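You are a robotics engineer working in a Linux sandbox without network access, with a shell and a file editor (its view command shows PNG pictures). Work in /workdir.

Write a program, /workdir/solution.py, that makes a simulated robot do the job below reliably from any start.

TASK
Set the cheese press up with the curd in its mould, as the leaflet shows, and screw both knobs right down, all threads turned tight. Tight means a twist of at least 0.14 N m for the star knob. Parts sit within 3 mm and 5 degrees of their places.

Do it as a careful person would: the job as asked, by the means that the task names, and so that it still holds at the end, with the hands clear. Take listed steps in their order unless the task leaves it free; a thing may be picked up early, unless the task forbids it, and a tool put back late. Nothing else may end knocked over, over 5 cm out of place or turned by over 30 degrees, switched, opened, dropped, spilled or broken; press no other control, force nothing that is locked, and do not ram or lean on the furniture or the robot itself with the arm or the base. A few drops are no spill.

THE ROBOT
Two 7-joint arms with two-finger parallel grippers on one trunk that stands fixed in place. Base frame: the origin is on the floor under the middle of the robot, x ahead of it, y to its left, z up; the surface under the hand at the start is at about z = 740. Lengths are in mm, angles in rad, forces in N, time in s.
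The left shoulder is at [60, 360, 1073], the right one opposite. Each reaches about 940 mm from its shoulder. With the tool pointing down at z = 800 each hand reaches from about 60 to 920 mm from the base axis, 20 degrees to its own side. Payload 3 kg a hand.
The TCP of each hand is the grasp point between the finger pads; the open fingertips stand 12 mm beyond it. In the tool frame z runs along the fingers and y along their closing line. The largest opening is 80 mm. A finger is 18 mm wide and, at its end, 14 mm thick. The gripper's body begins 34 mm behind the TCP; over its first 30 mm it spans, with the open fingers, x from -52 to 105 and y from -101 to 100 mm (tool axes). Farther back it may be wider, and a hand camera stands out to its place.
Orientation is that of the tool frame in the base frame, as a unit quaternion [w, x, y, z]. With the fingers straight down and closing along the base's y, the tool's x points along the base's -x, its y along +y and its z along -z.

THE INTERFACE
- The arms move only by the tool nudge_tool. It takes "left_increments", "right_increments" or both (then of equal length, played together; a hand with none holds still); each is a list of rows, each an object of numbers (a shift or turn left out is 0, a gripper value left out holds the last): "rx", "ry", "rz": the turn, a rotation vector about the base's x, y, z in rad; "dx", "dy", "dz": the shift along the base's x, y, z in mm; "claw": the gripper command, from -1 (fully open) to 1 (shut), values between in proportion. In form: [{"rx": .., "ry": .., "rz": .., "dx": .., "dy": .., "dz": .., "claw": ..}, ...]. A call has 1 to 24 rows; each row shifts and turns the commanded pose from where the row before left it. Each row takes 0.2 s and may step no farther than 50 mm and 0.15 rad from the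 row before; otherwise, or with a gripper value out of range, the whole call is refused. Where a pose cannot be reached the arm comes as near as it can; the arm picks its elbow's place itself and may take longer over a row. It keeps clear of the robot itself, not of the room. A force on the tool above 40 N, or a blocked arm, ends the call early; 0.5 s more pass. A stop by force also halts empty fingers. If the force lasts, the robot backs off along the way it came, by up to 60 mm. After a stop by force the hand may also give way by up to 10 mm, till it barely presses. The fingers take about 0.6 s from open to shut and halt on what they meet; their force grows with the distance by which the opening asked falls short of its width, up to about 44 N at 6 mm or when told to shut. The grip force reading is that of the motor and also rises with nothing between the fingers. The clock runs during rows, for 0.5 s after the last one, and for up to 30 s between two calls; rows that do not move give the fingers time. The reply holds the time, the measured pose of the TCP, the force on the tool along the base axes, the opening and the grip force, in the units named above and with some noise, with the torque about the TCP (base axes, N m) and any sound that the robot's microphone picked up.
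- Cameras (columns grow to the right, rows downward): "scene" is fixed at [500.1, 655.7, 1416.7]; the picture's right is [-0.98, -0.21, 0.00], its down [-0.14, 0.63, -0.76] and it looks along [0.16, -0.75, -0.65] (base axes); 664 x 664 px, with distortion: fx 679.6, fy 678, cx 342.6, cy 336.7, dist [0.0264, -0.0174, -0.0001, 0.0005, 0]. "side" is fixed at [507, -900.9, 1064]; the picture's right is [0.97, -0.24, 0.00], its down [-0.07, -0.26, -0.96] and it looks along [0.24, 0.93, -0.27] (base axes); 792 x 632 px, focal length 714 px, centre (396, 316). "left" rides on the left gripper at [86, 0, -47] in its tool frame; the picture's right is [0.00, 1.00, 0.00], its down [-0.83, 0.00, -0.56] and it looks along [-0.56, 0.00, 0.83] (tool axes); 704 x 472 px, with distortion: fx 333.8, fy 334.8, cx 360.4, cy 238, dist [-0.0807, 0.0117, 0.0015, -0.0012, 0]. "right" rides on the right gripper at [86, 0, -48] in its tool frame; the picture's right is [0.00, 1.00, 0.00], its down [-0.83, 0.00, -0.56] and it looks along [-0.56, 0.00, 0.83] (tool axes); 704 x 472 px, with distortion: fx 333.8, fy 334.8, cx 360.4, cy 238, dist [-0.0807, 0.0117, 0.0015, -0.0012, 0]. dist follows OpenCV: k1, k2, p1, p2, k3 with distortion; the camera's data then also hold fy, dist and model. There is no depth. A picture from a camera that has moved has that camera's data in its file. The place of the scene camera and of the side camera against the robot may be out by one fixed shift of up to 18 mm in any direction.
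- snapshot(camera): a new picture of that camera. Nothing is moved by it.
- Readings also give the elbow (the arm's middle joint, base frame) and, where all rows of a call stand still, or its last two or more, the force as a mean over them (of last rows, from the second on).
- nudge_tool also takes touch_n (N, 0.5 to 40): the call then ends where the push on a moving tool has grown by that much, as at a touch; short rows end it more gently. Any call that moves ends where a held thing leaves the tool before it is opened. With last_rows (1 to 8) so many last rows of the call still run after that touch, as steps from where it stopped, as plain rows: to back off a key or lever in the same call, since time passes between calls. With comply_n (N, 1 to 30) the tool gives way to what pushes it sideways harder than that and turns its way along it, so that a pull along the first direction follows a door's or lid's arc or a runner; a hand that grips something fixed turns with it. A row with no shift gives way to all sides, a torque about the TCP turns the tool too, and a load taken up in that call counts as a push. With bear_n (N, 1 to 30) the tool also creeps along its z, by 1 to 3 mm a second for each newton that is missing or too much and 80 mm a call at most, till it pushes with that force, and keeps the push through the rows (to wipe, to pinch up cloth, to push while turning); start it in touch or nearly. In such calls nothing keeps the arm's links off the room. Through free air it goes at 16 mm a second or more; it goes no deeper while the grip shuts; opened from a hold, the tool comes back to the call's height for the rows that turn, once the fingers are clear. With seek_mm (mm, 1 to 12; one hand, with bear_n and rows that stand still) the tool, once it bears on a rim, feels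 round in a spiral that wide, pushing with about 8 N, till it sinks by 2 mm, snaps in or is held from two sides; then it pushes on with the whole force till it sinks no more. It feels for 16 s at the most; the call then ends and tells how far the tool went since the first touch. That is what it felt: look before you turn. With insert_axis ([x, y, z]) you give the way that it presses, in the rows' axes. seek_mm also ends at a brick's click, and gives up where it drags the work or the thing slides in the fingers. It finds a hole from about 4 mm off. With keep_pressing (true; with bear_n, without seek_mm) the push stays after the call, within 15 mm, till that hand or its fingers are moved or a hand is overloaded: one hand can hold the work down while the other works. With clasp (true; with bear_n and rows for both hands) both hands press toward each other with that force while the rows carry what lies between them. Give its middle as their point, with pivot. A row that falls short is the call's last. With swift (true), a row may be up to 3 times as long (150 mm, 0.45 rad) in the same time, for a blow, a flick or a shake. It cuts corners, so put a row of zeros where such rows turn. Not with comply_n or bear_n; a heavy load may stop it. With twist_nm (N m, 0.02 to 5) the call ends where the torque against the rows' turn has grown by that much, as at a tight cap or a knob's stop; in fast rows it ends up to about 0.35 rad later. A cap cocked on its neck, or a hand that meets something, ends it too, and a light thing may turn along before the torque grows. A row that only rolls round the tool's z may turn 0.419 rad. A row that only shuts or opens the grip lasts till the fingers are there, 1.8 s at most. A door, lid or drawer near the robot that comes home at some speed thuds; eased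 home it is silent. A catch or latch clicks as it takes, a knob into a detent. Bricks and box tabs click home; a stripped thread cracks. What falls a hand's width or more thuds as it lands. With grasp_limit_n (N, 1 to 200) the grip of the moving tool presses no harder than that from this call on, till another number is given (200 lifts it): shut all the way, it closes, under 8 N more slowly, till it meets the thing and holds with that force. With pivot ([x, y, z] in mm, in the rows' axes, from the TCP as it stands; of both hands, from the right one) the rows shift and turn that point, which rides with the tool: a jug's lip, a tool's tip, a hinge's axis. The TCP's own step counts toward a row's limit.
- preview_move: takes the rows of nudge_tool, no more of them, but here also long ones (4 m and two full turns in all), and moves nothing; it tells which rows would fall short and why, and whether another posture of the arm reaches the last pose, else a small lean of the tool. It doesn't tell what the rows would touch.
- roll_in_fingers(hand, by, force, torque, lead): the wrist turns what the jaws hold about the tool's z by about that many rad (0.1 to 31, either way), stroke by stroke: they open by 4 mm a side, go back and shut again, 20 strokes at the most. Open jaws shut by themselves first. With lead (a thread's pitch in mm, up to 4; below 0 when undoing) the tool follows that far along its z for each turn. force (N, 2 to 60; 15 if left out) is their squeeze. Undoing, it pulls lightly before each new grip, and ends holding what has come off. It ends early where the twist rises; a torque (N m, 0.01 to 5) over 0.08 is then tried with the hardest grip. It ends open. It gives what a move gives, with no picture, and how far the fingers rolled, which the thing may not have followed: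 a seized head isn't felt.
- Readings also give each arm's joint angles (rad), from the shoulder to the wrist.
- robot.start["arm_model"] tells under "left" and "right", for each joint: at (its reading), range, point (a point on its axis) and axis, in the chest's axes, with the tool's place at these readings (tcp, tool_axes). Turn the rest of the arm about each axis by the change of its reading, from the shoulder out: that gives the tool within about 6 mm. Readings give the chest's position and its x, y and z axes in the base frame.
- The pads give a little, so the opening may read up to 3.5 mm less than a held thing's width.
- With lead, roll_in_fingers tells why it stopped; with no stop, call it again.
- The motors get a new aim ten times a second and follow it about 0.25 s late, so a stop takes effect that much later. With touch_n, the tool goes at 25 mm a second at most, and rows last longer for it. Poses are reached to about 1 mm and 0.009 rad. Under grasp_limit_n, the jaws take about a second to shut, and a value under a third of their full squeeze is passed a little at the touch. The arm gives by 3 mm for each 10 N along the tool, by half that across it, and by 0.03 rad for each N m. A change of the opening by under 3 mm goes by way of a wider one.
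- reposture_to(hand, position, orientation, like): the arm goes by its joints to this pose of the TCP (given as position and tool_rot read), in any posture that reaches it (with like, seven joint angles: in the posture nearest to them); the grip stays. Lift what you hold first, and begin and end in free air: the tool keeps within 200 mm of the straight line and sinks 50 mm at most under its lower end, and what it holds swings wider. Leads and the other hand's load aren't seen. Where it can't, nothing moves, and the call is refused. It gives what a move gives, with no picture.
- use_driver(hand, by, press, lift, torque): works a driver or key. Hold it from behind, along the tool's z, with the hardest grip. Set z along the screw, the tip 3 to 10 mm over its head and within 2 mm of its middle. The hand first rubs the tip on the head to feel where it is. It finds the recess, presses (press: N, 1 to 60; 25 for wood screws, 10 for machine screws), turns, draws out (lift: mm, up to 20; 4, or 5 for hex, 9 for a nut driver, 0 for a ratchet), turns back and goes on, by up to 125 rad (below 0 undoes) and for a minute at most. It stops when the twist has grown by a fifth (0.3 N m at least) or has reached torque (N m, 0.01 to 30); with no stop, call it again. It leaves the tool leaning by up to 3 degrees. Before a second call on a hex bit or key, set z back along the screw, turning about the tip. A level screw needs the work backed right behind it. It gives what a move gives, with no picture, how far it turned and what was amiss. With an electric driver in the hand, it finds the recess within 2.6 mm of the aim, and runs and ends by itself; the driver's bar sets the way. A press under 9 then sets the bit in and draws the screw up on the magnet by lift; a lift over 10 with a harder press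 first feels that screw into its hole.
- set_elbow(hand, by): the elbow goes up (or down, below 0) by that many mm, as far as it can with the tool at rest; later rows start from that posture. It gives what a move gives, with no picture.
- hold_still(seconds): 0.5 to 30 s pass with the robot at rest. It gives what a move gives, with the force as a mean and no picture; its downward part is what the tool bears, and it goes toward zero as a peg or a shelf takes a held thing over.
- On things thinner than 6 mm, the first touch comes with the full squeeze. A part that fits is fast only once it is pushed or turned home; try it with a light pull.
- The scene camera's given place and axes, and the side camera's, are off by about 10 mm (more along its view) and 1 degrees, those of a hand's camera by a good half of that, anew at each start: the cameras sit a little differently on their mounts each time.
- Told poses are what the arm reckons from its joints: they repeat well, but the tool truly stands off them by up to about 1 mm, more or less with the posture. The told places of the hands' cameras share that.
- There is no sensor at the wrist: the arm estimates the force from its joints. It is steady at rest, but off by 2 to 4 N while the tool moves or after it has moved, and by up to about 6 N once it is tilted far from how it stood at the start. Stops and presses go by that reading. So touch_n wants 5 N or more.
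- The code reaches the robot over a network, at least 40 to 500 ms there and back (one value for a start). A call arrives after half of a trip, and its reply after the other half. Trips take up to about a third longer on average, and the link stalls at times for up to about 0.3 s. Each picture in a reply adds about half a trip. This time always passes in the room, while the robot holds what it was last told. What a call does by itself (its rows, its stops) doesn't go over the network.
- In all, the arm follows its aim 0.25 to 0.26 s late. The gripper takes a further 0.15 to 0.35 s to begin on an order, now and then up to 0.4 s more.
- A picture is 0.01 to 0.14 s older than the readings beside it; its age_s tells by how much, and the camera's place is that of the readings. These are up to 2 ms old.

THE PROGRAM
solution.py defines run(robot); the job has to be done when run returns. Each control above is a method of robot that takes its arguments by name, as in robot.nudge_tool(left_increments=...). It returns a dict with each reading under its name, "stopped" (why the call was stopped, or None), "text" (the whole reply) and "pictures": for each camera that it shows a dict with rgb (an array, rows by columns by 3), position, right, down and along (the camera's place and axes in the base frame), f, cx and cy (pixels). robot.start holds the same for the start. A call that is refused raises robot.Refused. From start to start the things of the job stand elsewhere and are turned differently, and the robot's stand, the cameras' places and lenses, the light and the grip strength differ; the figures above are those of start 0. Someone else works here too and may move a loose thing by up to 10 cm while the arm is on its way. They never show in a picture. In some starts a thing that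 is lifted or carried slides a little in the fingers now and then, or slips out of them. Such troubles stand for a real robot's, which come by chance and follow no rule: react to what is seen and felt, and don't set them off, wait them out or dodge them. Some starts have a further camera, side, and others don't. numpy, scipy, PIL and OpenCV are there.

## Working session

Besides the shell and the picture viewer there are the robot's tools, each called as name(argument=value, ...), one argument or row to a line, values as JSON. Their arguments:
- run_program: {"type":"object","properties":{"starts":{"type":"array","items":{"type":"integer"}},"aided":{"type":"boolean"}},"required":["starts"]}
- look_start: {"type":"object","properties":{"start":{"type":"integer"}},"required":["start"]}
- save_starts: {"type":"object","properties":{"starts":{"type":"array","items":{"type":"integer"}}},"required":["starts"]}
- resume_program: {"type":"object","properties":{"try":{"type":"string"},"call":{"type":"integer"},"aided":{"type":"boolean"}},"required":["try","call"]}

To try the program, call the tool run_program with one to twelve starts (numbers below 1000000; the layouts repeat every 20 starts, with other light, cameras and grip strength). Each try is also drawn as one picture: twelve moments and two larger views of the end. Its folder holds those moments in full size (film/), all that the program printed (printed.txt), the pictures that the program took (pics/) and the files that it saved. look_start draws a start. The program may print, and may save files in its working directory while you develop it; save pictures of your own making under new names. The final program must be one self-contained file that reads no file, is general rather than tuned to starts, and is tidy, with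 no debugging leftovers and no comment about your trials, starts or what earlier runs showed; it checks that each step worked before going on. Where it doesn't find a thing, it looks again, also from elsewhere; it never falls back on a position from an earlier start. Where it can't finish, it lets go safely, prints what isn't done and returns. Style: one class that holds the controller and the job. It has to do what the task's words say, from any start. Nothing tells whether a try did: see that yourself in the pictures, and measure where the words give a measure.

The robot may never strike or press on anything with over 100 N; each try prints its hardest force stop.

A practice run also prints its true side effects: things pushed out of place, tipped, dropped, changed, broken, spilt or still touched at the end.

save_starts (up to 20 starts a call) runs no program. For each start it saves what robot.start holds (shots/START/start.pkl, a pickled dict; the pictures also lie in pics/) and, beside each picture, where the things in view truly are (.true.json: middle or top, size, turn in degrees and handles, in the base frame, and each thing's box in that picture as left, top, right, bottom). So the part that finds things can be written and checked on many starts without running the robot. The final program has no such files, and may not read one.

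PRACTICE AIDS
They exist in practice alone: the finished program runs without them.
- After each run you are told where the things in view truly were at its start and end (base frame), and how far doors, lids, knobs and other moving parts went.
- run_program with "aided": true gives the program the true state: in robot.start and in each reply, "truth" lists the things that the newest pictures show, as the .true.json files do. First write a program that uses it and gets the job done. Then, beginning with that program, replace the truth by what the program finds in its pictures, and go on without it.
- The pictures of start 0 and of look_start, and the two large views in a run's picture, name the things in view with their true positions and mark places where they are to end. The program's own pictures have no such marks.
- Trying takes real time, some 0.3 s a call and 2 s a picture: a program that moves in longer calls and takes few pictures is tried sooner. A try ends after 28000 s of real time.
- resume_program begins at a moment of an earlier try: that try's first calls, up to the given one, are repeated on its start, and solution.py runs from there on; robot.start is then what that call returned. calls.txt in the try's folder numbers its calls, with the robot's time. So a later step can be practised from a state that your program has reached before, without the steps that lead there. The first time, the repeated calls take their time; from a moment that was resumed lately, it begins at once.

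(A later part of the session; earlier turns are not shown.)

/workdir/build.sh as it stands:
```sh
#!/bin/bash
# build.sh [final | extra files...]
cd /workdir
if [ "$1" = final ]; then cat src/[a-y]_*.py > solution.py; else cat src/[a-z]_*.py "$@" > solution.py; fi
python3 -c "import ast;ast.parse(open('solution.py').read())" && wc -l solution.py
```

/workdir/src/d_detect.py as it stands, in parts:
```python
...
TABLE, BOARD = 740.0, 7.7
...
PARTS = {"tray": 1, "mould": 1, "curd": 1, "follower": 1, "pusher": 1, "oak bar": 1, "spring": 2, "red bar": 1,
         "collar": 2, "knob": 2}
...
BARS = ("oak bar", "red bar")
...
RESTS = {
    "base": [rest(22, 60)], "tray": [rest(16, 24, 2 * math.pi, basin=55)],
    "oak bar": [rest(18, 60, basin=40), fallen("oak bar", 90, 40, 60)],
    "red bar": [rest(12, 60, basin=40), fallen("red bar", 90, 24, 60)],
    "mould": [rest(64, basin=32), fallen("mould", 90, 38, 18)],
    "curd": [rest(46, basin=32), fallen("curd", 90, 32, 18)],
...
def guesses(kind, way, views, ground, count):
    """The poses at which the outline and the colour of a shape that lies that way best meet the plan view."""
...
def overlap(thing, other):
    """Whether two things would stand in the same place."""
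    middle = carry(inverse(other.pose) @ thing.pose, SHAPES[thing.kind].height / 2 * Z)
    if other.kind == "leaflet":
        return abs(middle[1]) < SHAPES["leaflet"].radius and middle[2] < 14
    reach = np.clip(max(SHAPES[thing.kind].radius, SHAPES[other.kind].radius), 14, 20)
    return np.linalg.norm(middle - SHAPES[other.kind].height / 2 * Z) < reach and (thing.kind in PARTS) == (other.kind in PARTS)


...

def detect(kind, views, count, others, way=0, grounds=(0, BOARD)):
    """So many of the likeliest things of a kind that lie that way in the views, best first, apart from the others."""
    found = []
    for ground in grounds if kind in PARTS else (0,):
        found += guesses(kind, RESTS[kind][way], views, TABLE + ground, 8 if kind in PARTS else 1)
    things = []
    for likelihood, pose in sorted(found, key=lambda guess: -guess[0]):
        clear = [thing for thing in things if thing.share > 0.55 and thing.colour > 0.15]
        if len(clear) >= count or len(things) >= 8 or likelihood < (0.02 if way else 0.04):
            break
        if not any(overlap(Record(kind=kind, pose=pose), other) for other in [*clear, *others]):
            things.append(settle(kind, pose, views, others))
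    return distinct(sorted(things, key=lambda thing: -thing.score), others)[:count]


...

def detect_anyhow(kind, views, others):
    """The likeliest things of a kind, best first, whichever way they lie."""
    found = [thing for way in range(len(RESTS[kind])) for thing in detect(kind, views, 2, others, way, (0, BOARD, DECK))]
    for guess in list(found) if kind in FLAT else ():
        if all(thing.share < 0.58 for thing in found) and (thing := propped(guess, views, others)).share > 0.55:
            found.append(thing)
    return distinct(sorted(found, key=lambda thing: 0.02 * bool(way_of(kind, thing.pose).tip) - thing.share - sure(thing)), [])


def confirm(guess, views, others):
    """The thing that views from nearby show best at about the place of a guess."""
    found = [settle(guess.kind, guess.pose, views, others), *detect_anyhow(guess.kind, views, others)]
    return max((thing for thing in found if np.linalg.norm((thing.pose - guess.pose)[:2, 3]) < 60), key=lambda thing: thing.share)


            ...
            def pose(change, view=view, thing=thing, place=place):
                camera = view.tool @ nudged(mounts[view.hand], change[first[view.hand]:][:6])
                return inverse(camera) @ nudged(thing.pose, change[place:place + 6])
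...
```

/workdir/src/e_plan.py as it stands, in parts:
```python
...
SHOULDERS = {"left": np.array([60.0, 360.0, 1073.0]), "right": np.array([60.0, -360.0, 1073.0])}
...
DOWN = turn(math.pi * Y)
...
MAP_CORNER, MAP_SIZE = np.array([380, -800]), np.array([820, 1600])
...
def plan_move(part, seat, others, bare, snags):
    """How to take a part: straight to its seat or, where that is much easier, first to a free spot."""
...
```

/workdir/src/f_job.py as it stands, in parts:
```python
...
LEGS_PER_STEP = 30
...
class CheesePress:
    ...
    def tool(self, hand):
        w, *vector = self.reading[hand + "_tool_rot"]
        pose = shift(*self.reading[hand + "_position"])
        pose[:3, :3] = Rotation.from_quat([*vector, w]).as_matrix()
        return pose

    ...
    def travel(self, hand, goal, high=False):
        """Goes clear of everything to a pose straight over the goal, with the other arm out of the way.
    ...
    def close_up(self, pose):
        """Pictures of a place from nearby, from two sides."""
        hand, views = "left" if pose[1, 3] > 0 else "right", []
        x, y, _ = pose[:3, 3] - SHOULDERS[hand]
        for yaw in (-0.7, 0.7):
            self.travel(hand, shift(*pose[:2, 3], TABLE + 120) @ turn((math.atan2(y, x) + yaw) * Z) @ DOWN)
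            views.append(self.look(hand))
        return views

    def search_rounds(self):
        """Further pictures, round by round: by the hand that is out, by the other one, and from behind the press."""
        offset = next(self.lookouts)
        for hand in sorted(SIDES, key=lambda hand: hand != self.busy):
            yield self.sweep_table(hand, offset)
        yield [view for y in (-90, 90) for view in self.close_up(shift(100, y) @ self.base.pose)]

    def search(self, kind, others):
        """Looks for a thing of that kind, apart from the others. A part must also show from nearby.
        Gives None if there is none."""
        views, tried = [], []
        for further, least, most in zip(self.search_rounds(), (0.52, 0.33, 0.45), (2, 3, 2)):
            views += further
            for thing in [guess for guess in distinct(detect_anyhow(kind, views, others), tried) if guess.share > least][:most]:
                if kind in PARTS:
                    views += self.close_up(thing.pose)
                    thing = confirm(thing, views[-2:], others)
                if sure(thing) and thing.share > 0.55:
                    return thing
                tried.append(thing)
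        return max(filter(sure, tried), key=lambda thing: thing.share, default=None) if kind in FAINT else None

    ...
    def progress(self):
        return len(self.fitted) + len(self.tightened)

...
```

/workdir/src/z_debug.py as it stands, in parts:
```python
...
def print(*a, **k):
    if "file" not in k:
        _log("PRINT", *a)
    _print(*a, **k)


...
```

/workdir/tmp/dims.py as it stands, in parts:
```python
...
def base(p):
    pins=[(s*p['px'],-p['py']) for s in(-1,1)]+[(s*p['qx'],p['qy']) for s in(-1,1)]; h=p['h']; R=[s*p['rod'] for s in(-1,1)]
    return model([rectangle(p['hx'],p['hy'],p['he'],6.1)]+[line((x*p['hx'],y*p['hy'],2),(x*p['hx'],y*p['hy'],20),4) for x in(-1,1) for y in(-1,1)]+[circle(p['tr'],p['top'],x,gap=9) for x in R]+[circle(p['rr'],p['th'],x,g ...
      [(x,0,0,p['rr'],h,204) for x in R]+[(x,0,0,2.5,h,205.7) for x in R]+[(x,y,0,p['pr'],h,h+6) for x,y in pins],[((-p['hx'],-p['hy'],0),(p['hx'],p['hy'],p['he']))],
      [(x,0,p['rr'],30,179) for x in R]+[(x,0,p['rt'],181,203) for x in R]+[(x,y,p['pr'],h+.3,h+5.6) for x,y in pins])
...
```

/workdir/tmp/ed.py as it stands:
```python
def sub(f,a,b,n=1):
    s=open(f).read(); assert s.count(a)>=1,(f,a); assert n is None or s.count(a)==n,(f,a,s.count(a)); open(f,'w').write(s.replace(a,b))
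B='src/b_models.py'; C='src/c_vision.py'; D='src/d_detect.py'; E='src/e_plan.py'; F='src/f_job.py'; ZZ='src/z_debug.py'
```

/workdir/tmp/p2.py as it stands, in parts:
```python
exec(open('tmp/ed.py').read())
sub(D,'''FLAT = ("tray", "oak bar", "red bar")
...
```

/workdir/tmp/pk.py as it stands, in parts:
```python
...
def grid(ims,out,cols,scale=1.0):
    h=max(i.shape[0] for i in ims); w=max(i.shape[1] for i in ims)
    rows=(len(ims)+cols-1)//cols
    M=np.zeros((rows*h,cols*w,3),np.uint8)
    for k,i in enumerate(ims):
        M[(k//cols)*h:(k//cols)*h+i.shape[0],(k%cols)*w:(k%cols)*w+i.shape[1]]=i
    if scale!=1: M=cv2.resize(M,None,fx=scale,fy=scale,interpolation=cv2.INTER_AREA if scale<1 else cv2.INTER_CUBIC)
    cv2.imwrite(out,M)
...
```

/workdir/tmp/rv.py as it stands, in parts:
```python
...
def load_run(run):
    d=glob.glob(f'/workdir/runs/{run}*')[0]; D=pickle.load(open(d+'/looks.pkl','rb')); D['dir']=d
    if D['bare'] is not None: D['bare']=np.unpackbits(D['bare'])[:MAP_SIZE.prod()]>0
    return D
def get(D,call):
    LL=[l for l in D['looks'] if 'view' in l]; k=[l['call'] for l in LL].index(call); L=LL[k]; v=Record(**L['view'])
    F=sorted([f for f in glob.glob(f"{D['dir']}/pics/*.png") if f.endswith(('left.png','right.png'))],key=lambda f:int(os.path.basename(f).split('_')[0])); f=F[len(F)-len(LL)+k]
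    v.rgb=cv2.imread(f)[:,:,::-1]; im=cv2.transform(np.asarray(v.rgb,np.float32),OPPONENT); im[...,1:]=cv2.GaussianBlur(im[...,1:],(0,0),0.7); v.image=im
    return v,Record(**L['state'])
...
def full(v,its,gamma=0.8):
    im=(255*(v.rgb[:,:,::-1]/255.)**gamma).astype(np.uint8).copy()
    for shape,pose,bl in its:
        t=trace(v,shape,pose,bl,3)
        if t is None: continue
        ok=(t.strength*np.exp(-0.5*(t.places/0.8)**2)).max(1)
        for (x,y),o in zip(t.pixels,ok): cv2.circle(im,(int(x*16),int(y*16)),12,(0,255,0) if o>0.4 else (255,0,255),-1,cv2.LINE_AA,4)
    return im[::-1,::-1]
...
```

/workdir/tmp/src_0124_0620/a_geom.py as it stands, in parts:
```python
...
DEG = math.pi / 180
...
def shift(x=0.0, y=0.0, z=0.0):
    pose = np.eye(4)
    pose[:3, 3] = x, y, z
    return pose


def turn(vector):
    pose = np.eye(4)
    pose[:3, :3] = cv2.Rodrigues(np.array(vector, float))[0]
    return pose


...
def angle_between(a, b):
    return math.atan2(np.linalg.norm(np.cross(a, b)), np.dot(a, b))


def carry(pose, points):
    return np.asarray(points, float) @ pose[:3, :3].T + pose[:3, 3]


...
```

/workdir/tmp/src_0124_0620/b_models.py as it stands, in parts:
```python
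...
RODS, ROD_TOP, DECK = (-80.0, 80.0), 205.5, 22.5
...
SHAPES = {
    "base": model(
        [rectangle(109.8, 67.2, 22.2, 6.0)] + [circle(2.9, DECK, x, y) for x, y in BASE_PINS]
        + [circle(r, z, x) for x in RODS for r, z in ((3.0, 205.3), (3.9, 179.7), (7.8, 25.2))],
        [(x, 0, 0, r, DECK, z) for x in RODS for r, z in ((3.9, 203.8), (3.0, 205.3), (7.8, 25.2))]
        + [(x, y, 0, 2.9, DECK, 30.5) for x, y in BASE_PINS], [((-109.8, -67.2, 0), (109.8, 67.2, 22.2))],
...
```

```bash
cd /workdir && export OMP_NUM_THREADS=1 && cat > tmp/mkres.py <<'E'
# mkres.py RUN CALL [RUN CALL ...] [stop=N] -> tmp/e12.py : resumes the job with the state of the leg that began at CALL
from rv import *
import base64,zlib
A=[a for a in sys.argv[1:] if '=' not in a]; opt=dict(a.split('=') for a in sys.argv[1:] if '=' in a); states={}
for run,call in zip(A[::2],map(int,A[1::2])):
    D=load_run(run); L=[l for l in D['looks'] if 'view' not in l and l['call']==call][-1]
    t=float([l for l in open(D['dir']+'/calls.txt') if l.startswith(f'{call} ')][0].split()[1])
    L['state'].pop('legs'); states[t]=(L['state'],np.packbits(D['bare']))
blob=base64.b64encode(zlib.compress(pickle.dumps(states))).decode()
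open('tmp/e12.py','w').write('''

def _main(job):
    states = pickle.loads(zlib.decompress(base64.b64decode("%s")))
    state, bare = states[min(states, key=lambda t: abs(t - job.reading["time"]))]
    vars(job).update(state)
    job.bare = np.unpackbits(bare)[:MAP_SIZE.prod()] > 0
    job.legs[job.progress()] = LEGS_PER_STEP - %d
    for k in range(job.progress() + %d, 16):
        job.legs[k] = 99
    job.run()
''' % (blob,int(opt.get('legs',14)),int(opt.get('steps',1))))
E
python3 tmp/mkres.py 023_start200 673 023_start211 971 && ./build.sh tmp/e12.py
```

```text
2267 solution.py
```

resume_program(
  try="023_start200",
  call=673,
)

```text
start 200: the program ran to its end; ended at 1463 s after 122 calls; force stops 0; side effects: none; picture: runs/024_start200/film.png
truly, at the start (base frame, mm): cheese press base middle [603.0, -18.0, 843.0], turned 90.0 degrees; whey tray middle [799.0, 290.0, 757.0], turned -92.0 degrees; cheese mould middle [858.0, 149.0, 780.0], turned 25.0 degrees; fresh curd middle [676.0, 321.0, 772.0], turned -92.0 degrees; cheese follower middle [568.0, 177.0, 754.0], turned -90.0 degrees; pusher block middle [797.0, 57.0, 757.0], turned -50.0 degrees; oak pressure bar middle [923.0, -324.0, 755.0], turned -175.0 degrees; red cross bar middle [785.0, -315.0, 754.0], turned -90.0 degrees; press spring middle [836.0, -440.0, 755.0], turned -116.0 degrees; brass collar middle [672.0, -203.0, 752.0], turned -93.0 degrees; press spring middle [565.0, -230.0, 755.0], turned 175.0 degrees; brass collar middle [718.0, -263.0, 752.0], turned 156.0 degrees; star knob middle [570.0, -176.0, 749.0], turned -163.0 degrees; star knob middle [611.0, -274.0, 750.0], turned 174.0 degrees; cheese mould board middle [748.0, 237.0, 744.0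], turned -92.0 degrees; press spring board middle [750.0, -315.0, 750.0], turned -90.0 degrees
truly, at the end (base frame, mm): cheese press base middle [629.0, 1.0, 843.0], turned 8.0 degrees; whey tray middle [629.0, -10.0, 773.0], turned 9.0 degrees; cheese mould middle [627.0, 1.0, 800.0], turned -117.0 degrees; fresh curd middle [627.0, 1.0, 792.0], turned 137.0 degrees; cheese follower middle [626.0, 1.0, 830.0], turned 122.0 degrees; pusher block middle [626.0, 1.0, 841.0], turned -59.0 degrees; oak pressure bar middle [629.0, 1.0, 868.0], turned 8.0 degrees; red cross bar middle [629.0, 1.0, 913.0], turned -172.0 degrees; press spring middle [550.0, -11.0, 892.0], turned 52.0 degrees; brass collar middle [672.0, -203.0, 752.0], turned -93.0 degrees; press spring middle [708.0, 13.0, 892.0], turned 99.0 degrees; brass collar middle [718.0, -263.0, 752.0], turned 156.0 degrees; star knob middle [570.0, -176.0, 749.0], turned -163.0 degrees; star knob middle [611.0, -274.0, 750.0], turned 174.0 degrees; orange t-shirt middle [670.0, 511.0, 751.0], its own corners (two of the hem, then the upper outer ends) [[790.0, 535.0, 753.0], [788.0, 470.0, 749.0], [702.0, 441.0, 749.0], [703.0, 584.0, 751.0]], the middle of its top edge [795.0, 514.0, 748.0], 27% lying open
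Setback: the red bar is not where it was
Not done: fit the collar, fit the collar, fit the knob, fit the knob, screw a knob down, screw a knob down
```

```bash
cd /workdir && grep -v "settle\|sure\|fit_standing" runs/024_start200/log.txt | cut -c1-210 | head -60
```

```text
[0] == ('red bar', 0) held=False t=1191.6 cpu=1
[0]   search red bar
[16]   reposture right [ 0.29  0.49 -0.55  1.56  0.18  1.45 -0.29] -> [-0.14  0.44 -0.01  1.55 -0.04  1.45 -0.14] want [-0.15  0.44  0.    1.56 -0.04  1.45 -0.14] dt 1.7 [-0.32  0.    0.49]
[18]     detect_anyhow red bar n4 [765.3 -79.2 751.7] h36.3 t89.9 0.79 0.42; [741.4 -96.7 751.8] h36.2 t89.9 0.55 0.39; [779.4 -66.  729.8] h36.3 t10.0 0.44 0.35
[26]     detect_anyhow red bar n2 [765.1 -78.9 752.1] h36.2 t89.8 0.77 0.32; [743.3 -95.  752.2] h36.2 t89.8 0.61 0.31
[26]     confirm red bar [765.1 -78.9 752.1] h36.2 t89.8 0.77 0.32
[26] == ('red bar', 0) held=False t=1244.3 cpu=29
[26]     plan_toppling cost 743 right [ 17.58 -24.  ]
[26]   drag
[37]   ! nudge_tool stopped in row 9 (right hand): the force on the tool changed by as much as was asked; the commanded pose now lies on the row's line, as far along as the tool got [] [700.3, -137.8, 779.1] F 
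[39] PRINT Setback: the red bar is not where it was
[39] == ('red bar', 0) held=False t=1279.5 cpu=30
[39]   search red bar
[56]     detect_anyhow red bar n4 [772.9 -92.1 739.7] h32.8 t0.2 0.74 0.53; [ 749.7 -106.9  739.7] h32.8 t0.1 0.50 0.47
[64]     detect_anyhow red bar n2 [773.  -91.8 740.5] h32.7 t0.2 0.73 0.48; [ 747.5 -108.2  740.5] h32.7 t0.1 0.48 0.44
[64]     confirm red bar [773.  -91.8 740.5] h32.7 t0.2 0.73 0.48
[64] == ('red bar', 0) held=False t=1332.3 cpu=63
[64]     plan_move red bar left cost inf lean -24 open 54 spot None
[64]     plan_drag None
[64]     plan_tow left -80.0 cost 0.0 [-86.54  21.86   0.  ][  0.   0. -22.]
[64]   tow
[74]     fit_rod_tops 0.73 [0.2  0.32 0.22][-0.  0. -0.]
[74]     fit_rod_tops 0.72 [-1.02  0.6   0.45][-0. -0. -0.]
[76]     shut w 7.4 g 36.0
[80]   short left [ -5.1  -0.5 -11.2][ 0.1  0.3 -0. ] goal [550.1  -9.2 999.3] stretch [539.54] roll [-0.21] q [0.311, 0.283, 0.361, 1.941, -0.122, 0.934, -0.122]
[82] == ('red bar', 0) held=False t=1390.7 cpu=71
[82]     plan_move red bar right cost 4.9 lean -0 open 54 spot None
[97]     shut w 23.6 g 36.3
[100]     fit_held red bar 0.73 [-0.7  -0.06 -0.11][-0.1 -0.4  0.1]
[100] == ('red bar', 0) held=True t=1425.8 cpu=73
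[101]   insert
[105]     fit_held red bar 0.82 [-0.03 -0.22  0.77][0.1 0.5 0.1]
[105]     fit_rod_tops 0.74 [-0.99  0.19  0.92][-0.  -0.  -0.3]
[105]     fit_rod_tops 0.74 [-0.    0.24  0.39][-0.  -0.  -0.7]
[109]     fit_held red bar 0.80 [-0.11  0.01  0.02][-0.  -0.1 -0. ]
[109]     fit_rod_tops 0.70 [-0.43 -0.02 -0.13][-0.  -0.  -0.2]
[109]     fit_rod_tops 0.69 [ 1.14 -0.39 -1.18][ 0.  -0.   0.2]
[112]     fit_held red bar 0.80 [ 0.11 -0.01  0.04][0.1 0.1 0. ]
[112]     fit_rod_tops 0.69 [-0.43 -0.25 -0.  ][ 0.  -0.  -0.3]
[112]     fit_rod_tops 0.69 [-0.06  0.03  0.02][ 0. -0. -0.]
[115]     let go [  0.3   0.1 168.7] h-0.5 t0.9 F [-0.6, 0.3, 1.3]
[116]   check_seated
[122] PRINT Not done: fit the collar, fit the collar, fit the knob, fit the knob, screw a knob down, screw a knob down
[122] end t 1463.4 cpu 75.055555283
```

resume_program(
  try="023_start211",
  call=971,
)

```text
start 211: the program ran to its end; ended at 5125 s after 1160 calls; force stops 0; side effects: none; picture: runs/025_start211/film.png
truly, at the start (base frame, mm): cheese press base middle [785.0, -83.0, 843.0], turned 97.0 degrees; whey tray middle [906.0, 281.0, 754.0], turned 74.0 degrees; cheese mould middle [843.0, 117.0, 780.0], turned 24.0 degrees; fresh curd middle [675.0, 277.0, 772.0], turned -90.0 degrees; cheese follower middle [608.0, 156.0, 759.0], turned 144.0 degrees; pusher block middle [618.0, -177.0, 757.0], turned 144.0 degrees; oak pressure bar middle [670.0, -526.0, 749.0], turned -3.0 degrees; red cross bar middle [785.0, -365.0, 754.0], turned -90.0 degrees; press spring middle [859.0, -227.0, 755.0], turned -160.0 degrees; brass collar middle [820.0, -492.0, 744.0], turned 117.0 degrees; press spring middle [672.0, -232.0, 755.0], turned 114.0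 degrees; brass collar middle [926.0, -346.0, 744.0], turned 85.0 degrees; star knob middle [566.0, -289.0, 749.0], turned -70.0 degrees; star knob middle [643.0, -374.0, 757.0], turned 145.0 degrees
truly, at the end (base frame, mm): cheese press base middle [756.0, -55.0, 843.0], turned 95.0 degrees; whey tray middle [767.0, -54.0, 773.0], turned 96.0 degrees; cheese mould middle [756.0, -54.0, 800.0], turned 170.0 degrees; fresh curd middle [757.0, -55.0, 792.0], turned -84.0 degrees; cheese follower middle [756.0, -54.0, 830.0], turned -166.0 degrees; pusher block middle [756.0, -53.0, 841.0], turned 179.0 degrees; oak pressure bar middle [757.0, -55.0, 868.0], turned 96.0 degrees; red cross bar middle [756.0, -54.0, 913.0], turned 95.0 degrees; press spring middle [749.0, 24.0, 892.0], turned -61.0 degrees; brass collar middle [764.0, -135.0, 923.0], turned 43.0 degrees; press spring middle [763.0, -134.0, 892.0], turned 173.0 degrees; brass collar middle [749.0, 25.0, 923.0], turned 152.0 degrees; star knob middle [764.0, -135.0, 946.0], turned -15.0 degrees; star knob middle [765.0, -38.0, 928.0], turned -131.0 degrees; orange t-shirt middle [670.0, 461.0, 751.0], its own corners (two of the hem, then the upper outer ends) [[790.0, 485.0, 753.0], [788.0, 420.0, 749.0], [702.0, 391.0, 749.0], [703.0, 534.0, 751.0]], the middle of its top edge [795.0, 464.0, 748.0], 27% lying open; press spring board middle [750.0, -366.0, 750.0], turned -90.0 degrees
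truly, parts that move: mailer left outer wall turns from 90 (shut) to 0 (open) degrees: 0 at the start, 0 to 0 on the way, 0 at the end
Setback: the knob is not where it was
Setback: the knob is not where it was
Setback: the knob is not where it was
Setback: the knob is not where it was
Setback: the knob is not where it was
Setback: the knob is not where it was
Setback: the knob is not where it was
Setback: the knob is not where it was
Setback: the knob is not where it was
Setback: the knob is not where it was
Setback: the knob is not where it was
Setback: the knob is not where it was
Setback: the knob is not where it was
Setback: the knob is not where it was
Not done: fit the knob, screw a knob down
```

```bash
cd /workdir && ls runs/025_start211 && grep "==\|detect_anyhow\|confirm\|PRINT" runs/025_start211/log.txt | head -24 | cut -c1-200
```

```text
calls.txt
film
film.png
log.txt
looks.pkl
pics
printed.txt
solution.py
[0] == ('knob', 80.0) held=False t=1732.1 cpu=1
[18]     detect_anyhow knob n4 [ 918.1 -245.9  780.3] h-89.2 t87.7 0.38 0.35; [ 806.9 -146.1  766.2] h48.6 t51.6 0.31 0.79; [754.4  10.1 761.8] h-8.2 t0.0 0.29 0.66; [708.5 -33.3 767.9] h-138.6 t44.7 
[37]     detect_anyhow knob n8 [ 918.1 -245.9  780.3] h-89.2 t87.7 0.38 0.35; [698.6 -33.9 780.4] h-0.9 t90.0 0.31 0.59; [ 770.7 -130.7  761.3] h-17.0 t0.0 0.24 0.78; [702.7 -91.8 781. ] h-171.3 t179.
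[47]     detect_anyhow knob n2 [802.1 -39.5 780.1] h-163.7 t90.0 0.57 0.45; [769.2 -99.9 764.4] h26.2 t17.5 0.53 0.67; [ 820.3 -103.1  770.3] h-159.1 t45.2 0.40 0.67; [801.7 -81.1 770.1] h31.4 t45.9 0
[47]     confirm knob [ 921.9 -241.7  781.8] h-82.2 t90.9 0.33 0.44
[67]     detect_anyhow knob n14 [739.3 554.1 782.3] h-124.1 t92.9 0.48 0.17; [932.9 646.1 777.9] h176.1 t90.0 0.43 0.28; [ 688.2 -670.4  762.8] h-18.0 t0.0 0.30 0.31; [655.1 583.9 747.6] h-82.3 t45.0 
[76]     detect_anyhow knob n2 [956.6 668.8 779.6] h30.3 t89.6 0.60 0.38; [625.  579.2 748. ] h175.7 t48.9 0.48 0.17; [949.4 642.9 759.6] h-66.2 t90.1 0.48 0.32; [875.3 629.4 782.5] h167.3 t179.9 0.46
[76]     confirm knob [763.1 587.6 759.9] h-163.8 t179.9 0.33 0.23
[84] PRINT Setback: the knob is not where it was
[84] == ('knob', 80.0) held=False t=1970.0 cpu=121
[100]     detect_anyhow knob n4 [ 777.3 -135.6  761.3] h-18.7 t15.3 0.49 0.75; [ 881.4 -182.7  781. ] h-91.5 t85.7 0.51 0.72; [ 909.8 -164.6  780. ] h-172.2 t101.4 0.49 0.54; [ 884.6 -214.9  749.1] h1
[118]     detect_anyhow knob n8 [707.8 -71.7 775.8] h-54.3 t99.1 0.46 0.68; [704.9 -44.2 777.8] h-55.0 t98.8 0.46 0.67; [ 771.5 -128.3  761.5] h-19.8 t0.1 0.26 0.75; [754.3  13.6 763.1] h-24.8 t0.0 0.
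[127]     detect_anyhow knob n2 [913.  -71.6 783.2] h-87.3 t91.3 0.48 0.69; [704.1 -33.5 778.6] h-71.3 t93.7 0.43 0.60; [521.7 -73.9 769.6] h92.7 t45.4 0.29 0.57; [ 764.2 -123.5  761.7] h-31.9 t0.1 0.
[127]     confirm knob [707.3 -66.8 777.5] h-78.4 t93.8 0.46 0.67
[135]     detect_anyhow knob n2 [ 914.2 -170.2  770.7] h26.1 t39.6 0.79 0.48; [705.  -46.1 778. ] h-76.6 t94.5 0.45 0.73; [690.  -86.9 779.2] h91.5 t88.4 0.31 0.84; [ 704.3 -144.6  762.1] h3.0 t0.0 0.
[135]     confirm knob [704.4 -41.  779.9] h-77.4 t94.1 0.45 0.72
[155]     detect_anyhow knob n16 [703.7 -30.2 777. ] h-77.8 t94.2 0.35 0.59; [521.9 -52.5 781. ] h166.6 t180.0 0.27 0.32; [713.1 -81.1 769.2] h-137.6 t41.9 0.26 0.63; [ 704.7 -109.5  762.8] h2.5 t0.0 
[163] PRINT Setback: the knob is not where it was
[163] == ('knob', 80.0) held=False t=2195.3 cpu=259
[179]     detect_anyhow knob n4 [726.9 -68.9 780.1] h-146.4 t90.0 0.42 0.69; [701.2 -44.  780.4] h161.1 t90.1 0.39 0.68; [ 776.4 -129.2  769. ] h138.2 t45.0 0.32 0.74; [791.9  -4.2 768.1] h43.3 t49.9 
[198]     detect_anyhow knob n8 [ 921.7 -194.   779.7] h-100.0 t89.8 0.37 0.56; [ 916.4 -237.9  778.7] h-87.9 t94.4 0.36 0.40; [ 766.3 -126.9  762.6] h-6.6 t0.1 0.24 0.75; [ 806.3 -150.2  768.2] h-51.
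[206]     detect_anyhow knob n2 [769.8 -87.9 761.9] h-19.6 t0.0 0.42 0.82; [822.9 -50.3 779.9] h2.5 t90.1 0.42 0.59; [803.5 -80.8 780.2] h97.4 t89.9 0.41 0.59; [804.8  23.8 780.4] h148.4 t180.0 0.32 0
[206]     confirm knob [ 918.7 -195.5  779.9] h-90.7 t93.7 0.34 0.26
[214]     detect_anyhow knob n2 [808.9 -78.9 780.1] h95.1 t90.0 0.47 0.55; [777.3 -89.7 762.4] h-22.4 t0.0 0.38 0.81; [ 908.1 -187.1  780.5] h91.0 t92.1 0.39 0.64; [803.4 -24.9 781.3] h155.3 t180.0 0.
```

```bash
cd /workdir && export OMP_NUM_THREADS=1 && cat > tmp/p3.py <<'E'
exec(open('tmp/ed.py').read())
sub(D,'''    """The likeliest things of a kind, best first, whichever way they lie."""
    found = [thing for way in range(len(RESTS[kind])) for thing in detect(kind, views, 2, others, way, (0, BOARD, DECK))]
''','''    """The likeliest things of a kind, best first, whichever way they lie: on the table, a board or the press."""
    tops = [other.pose[2, 3] + SHAPES[other.kind].height - TABLE for other in others if other.pose[2, 3] > TABLE + DECK]
    grounds = (0, BOARD, DECK, *sorted(tops)[-1:])
    found = [thing for way in range(len(RESTS[kind])) for thing in detect(kind, views, 2, others, way, grounds)]
''')
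sub(F,'''        views, tried = [], []
        for further''','''        views, tried = [], []
        self.legs[self.progress()] += 3
        for further''')
E
python3 tmp/p3.py; python3 - <<'E'
import re
s=open('/workdir/src/d_detect.py').read()
print(s[s.index('def detect_anyhow'):s.index('def confirm')])
E
cat > tmp/kn6.py <<'E'
from rv import *
import time
D=load_run('025_start211'); calls=[l['call'] for l in D['looks'] if 'view' in l and l['call']<70]
print(calls); V=[get(D,c)[0] for c in calls]; S=state(D,calls[0]); O=S.things
print([(t.kind,round(t.pose[2,3]-TABLE)) for t in O])
for vs in (V[:4],V[:8],V):
    t0=time.time(); F=detect_anyhow('knob',vs,O)
    print(len(vs),'%.0fs'%(time.time()-t0),[(t.pose[:3,3].round().tolist(),round(angle_between(t.pose[:3,2],Z)/DEG),round(t.share,2),round(t.colour,2)) for t in F])
grid([full(v,[]) for v in (V[0],V[4],V[10],V[12])],'tmp/m1.png',2,0.8)
E
python3 tmp/kn6.py
```

```text
def detect_anyhow(kind, views, others):
    """The likeliest things of a kind, best first, whichever way they lie: on the table, a board or the press."""
    tops = [other.pose[2, 3] + SHAPES[other.kind].height - TABLE for other in others if other.pose[2, 3] > TABLE + DECK]
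    grounds = (0, BOARD, DECK, *sorted(tops)[-1:])
    found = [thing for way in range(len(RESTS[kind])) for thing in detect(kind, views, 2, others, way, grounds)]
    for guess in list(found) if kind in FLAT else ():
        if all(thing.share < 0.58 for thing in found) and (thing := propped(guess, views, others)).share > 0.55:
            found.append(thing)
    return distinct(sorted(found, key=lambda thing: 0.02 * bool(way_of(kind, thing.pose).tip) - thing.share - sure(thing)), [])



[6, 10, 14, 18, 25, 29, 33, 37, 43, 47, 51, 55, 63, 67]
[('base', 2), ('square board', -1), ('peg board', -1), ('leaflet', 7), ('mould', 29), ('pusher', 86), ('oak bar', 120), ('spring', 138), ('red bar', 169), ('collar', 179), ('knob', 197), ('tray', 26), ('curd', 29), ('follower', 78), ('spring', 138), ('collar', 180)]
4 22s [([918.0, -246.0, 780.0], 88, 0.38, 0.35), ([703.0, -44.0, 770.0], 46, 0.34, 0.54), ([561.0, -201.0, 974.0], 180, 0.31, 0.55), ([665.0, -353.0, 955.0], 0, 0.26, 0.62), ([649.0, -45.0, 965.0], 47, 0.27, 0.6)]
8 24s [([749.0, -125.0, 948.0], 3, 0.61, 0.51), ([734.0, -102.0, 966.0], 44, 0.44, 0.53), ([715.0, -89.0, 779.0], 89, 0.38, 0.71), ([718.0, -51.0, 781.0], 180, 0.35, 0.61), ([561.0, -201.0, 974.0], 180, 0.31, 0.55), ([665.0, -353.0, 955.0], 0, 0.26, 0.62)]
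14 23s [([748.0, -124.0, 949.0], 3, 0.6, 0.5), ([734.0, -102.0, 966.0], 44, 0.44, 0.53), ([715.0, -89.0, 779.0], 89, 0.38, 0.71), ([666.0, -352.0, 965.0], 45, 0.34, 0.37), ([527.0, 197.0, 955.0], 0, 0.31, 0.8), ([670.0, 149.0, 974.0], 180, 0.31, 0.48), ([561.0, -201.0, 974.0], 180, 0.31, 0.55)]
```

View /workdir/tmp/m1.png

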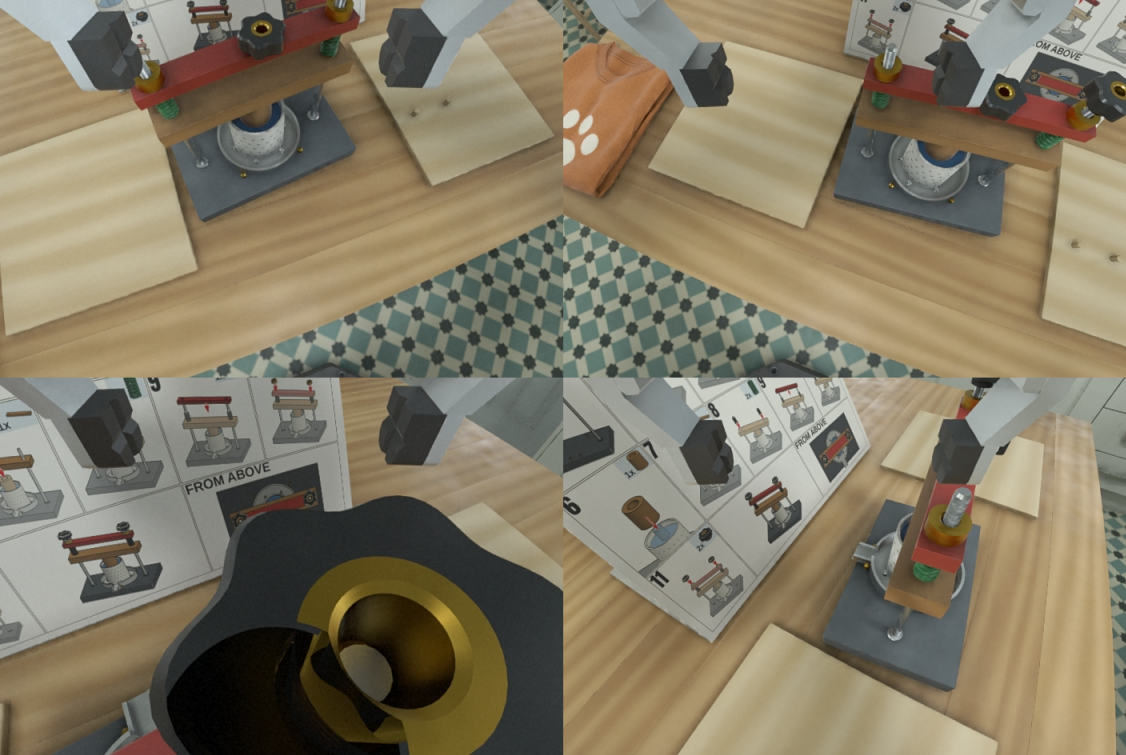

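```bash
cd /workdir && export OMP_NUM_THREADS=1 && cat > tmp/p4.py <<'E'
exec(open('tmp/ed.py').read())
sub(D,'''    tops = [other.pose[2, 3] + SHAPES[other.kind].height - TABLE for other in others if other.pose[2, 3] > TABLE + DECK]
    grounds = (0, BOARD, DECK, *sorted(tops)[-1:])
''','''    tops = [other.pose[2, 3] + SHAPES[other.kind].height - TABLE for other in others if other.kind in BARS]
    grounds = (0, BOARD, DECK, *[top for top in tops if top > 2 * DECK])
''')
sub(D,'''        found += guesses(kind, RESTS[kind][way], views, TABLE + ground, 8 if kind in PARTS else 1)
''','''        found += [guess for guess in guesses(kind, RESTS[kind][way], views, TABLE + ground, 8 if kind in PARTS else 1)
                  if ground < DECK or touches(np.r_[guess[1][:2, 3], TABLE + ground], others)]
''')
sub(D,'''def detect(kind, views''','''def touches(point, things):
    """Whether the point lies close to the surface of one of these things."""
    return any(np.linalg.norm(SHAPES[thing.kind].skin[::3] - carry(inverse(thing.pose), point), axis=1).min() < 10
               for thing in things)


def detect(kind, views''')
E
python3 tmp/p4.py; sed -i '$d' tmp/kn6.py; python3 tmp/kn6.py
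```

```text
[6, 10, 14, 18, 25, 29, 33, 37, 43, 47, 51, 55, 63, 67]
[('base', 2), ('square board', -1), ('peg board', -1), ('leaflet', 7), ('mould', 29), ('pusher', 86), ('oak bar', 120), ('spring', 138), ('red bar', 169), ('collar', 179), ('knob', 197), ('tray', 26), ('curd', 29), ('follower', 78), ('spring', 138), ('collar', 180)]
4 19s [([918.0, -246.0, 780.0], 88, 0.38, 0.35), ([742.0, -61.0, 926.0], 47, 0.36, 0.6), ([807.0, -146.0, 766.0], 52, 0.31, 0.79), ([754.0, 10.0, 762.0], 0, 0.29, 0.66), ([771.0, -130.0, 761.0], 0, 0.24, 0.78), ([774.0, 9.0, 782.0], 180, 0.22, 0.75)]
8 29s [([770.0, -112.0, 938.0], 85, 0.47, 0.38), ([737.0, -57.0, 927.0], 42, 0.4, 0.37), ([699.0, -34.0, 780.0], 90, 0.31, 0.59), ([771.0, -131.0, 761.0], 0, 0.24, 0.78), ([703.0, -92.0, 781.0], 180, 0.23, 0.68)]
14 30s [([757.0, 657.0, 758.0], 91, 0.55, 0.26), ([605.0, 566.0, 759.0], 88, 0.4, 0.21), ([742.0, -72.0, 927.0], 48, 0.34, 0.39), ([655.0, 584.0, 748.0], 45, 0.29, 0.23), ([816.0, -153.0, 762.0], 0, 0.22, 0.77), ([693.0, 39.0, 780.0], 180, 0.19, 0.52), ([716.0, -161.0, 762.0], 0, 0.14, 0.52)]
```

```bash
cd /workdir && export OMP_NUM_THREADS=1 && cat > tmp/p5.py <<'E'
exec(open('tmp/ed.py').read())
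sub(D,'''    reach = np.clip(max(SHAPES[thing.kind].radius''','''    if other.kind in BARS and middle[2] > SHAPES[other.kind].height + 2.5:
        return False
    reach = np.clip(max(SHAPES[thing.kind].radius''')
E
python3 tmp/p5.py; cat >> tmp/kn6.py <<'E'
k=F[0]
p=plan_move(k,S.base.pose@shift(80,0,196.7),O,D['bare'],[]); print(p.cost,p.hand,p.tool.round(2),p.spot)
E
python3 tmp/kn6.py
```

```text
[6, 10, 14, 18, 25, 29, 33, 37, 43, 47, 51, 55, 63, 67]
[('base', 2), ('square board', -1), ('peg board', -1), ('leaflet', 7), ('mould', 29), ('pusher', 86), ('oak bar', 120), ('spring', 138), ('red bar', 169), ('collar', 179), ('knob', 197), ('tray', 26), ('curd', 29), ('follower', 78), ('spring', 138), ('collar', 180)]
4 20s [([748.0, -64.0, 919.0], 0, 0.86, 0.38), ([918.0, -246.0, 780.0], 88, 0.38, 0.35), ([807.0, -146.0, 766.0], 52, 0.31, 0.79), ([754.0, 10.0, 762.0], 0, 0.29, 0.66), ([774.0, 9.0, 782.0], 180, 0.22, 0.75)]
8 30s [([748.0, -64.0, 919.0], 0, 0.84, 0.41), ([770.0, -112.0, 938.0], 85, 0.47, 0.38), ([699.0, -34.0, 780.0], 90, 0.31, 0.59), ([703.0, -92.0, 781.0], 180, 0.23, 0.68)]
14 30s [([748.0, -64.0, 919.0], 0, 0.79, 0.43), ([757.0, 657.0, 758.0], 91, 0.55, 0.26), ([605.0, 566.0, 759.0], 88, 0.4, 0.21), ([655.0, 584.0, 748.0], 45, 0.29, 0.23), ([816.0, -153.0, 762.0], 0, 0.22, 0.77)]
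0.6588475396761599 right [[  0.85  -0.49   0.18 748.39]
 [ -0.48  -0.87  -0.1  -63.94]
 [  0.21  -0.    -0.98 936.73]
 [  0.     0.     0.     1.  ]] None
```

```bash
cd /workdir && export OMP_NUM_THREADS=1 && cat > tmp/p6.py <<'E'
exec(open('tmp/ed.py').read())
sub(F,'''        x, y, _ = pose[:3, 3] - SHOULDERS[hand]
        for yaw in (-0.7, 0.7):
            self.travel(hand, shift(*pose[:2, 3], TABLE + 120) @ turn((math.atan2(y, x) + yaw) * Z) @ DOWN)
''','''        x, y, _ = pose[:3, 3] - SHOULDERS[hand]
        place = shift(*pose[:2, 3], max(TABLE + 120, pose[2, 3] + 90))
        for yaw in (-0.7, 0.7):
            self.travel(hand, place @ turn((math.atan2(y, x) + yaw) * Z) @ DOWN)
''')
sub(F,"self.close_up(shift(100, y) @ self.base.pose)","self.close_up(shift(100, y, 150) @ self.base.pose)")
E
python3 tmp/p6.py; python3 tmp/sim.py 5 9 & python3 tmp/det2.py 2>&1 | tail -5 | cut -c1-200 & sleep 75; kill %2 2>/dev/null; pkill -f det2.py; ./build.sh; cp -r src tmp/src_0124_0840
```

```text
           ~~~~~~~~^^^
  File "/workdir/tmp/det2.py", line 6, in find_all
    R[kind]=detect(kind,V,P,PARTS.get(kind,1),others=O); O+=R[kind]
            ~~~~~~^^^^^^^^^^^^^^^^^^^^^^^^^^^^^^^^^^^^^
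TypeError: detect() got multiple values for argument 'others'
5 OK 4s 
9 OK 13s TOW>[708.  -8.]-83 tra:L13@570,-120 pus:L9@670,220
2269 solution.py
```

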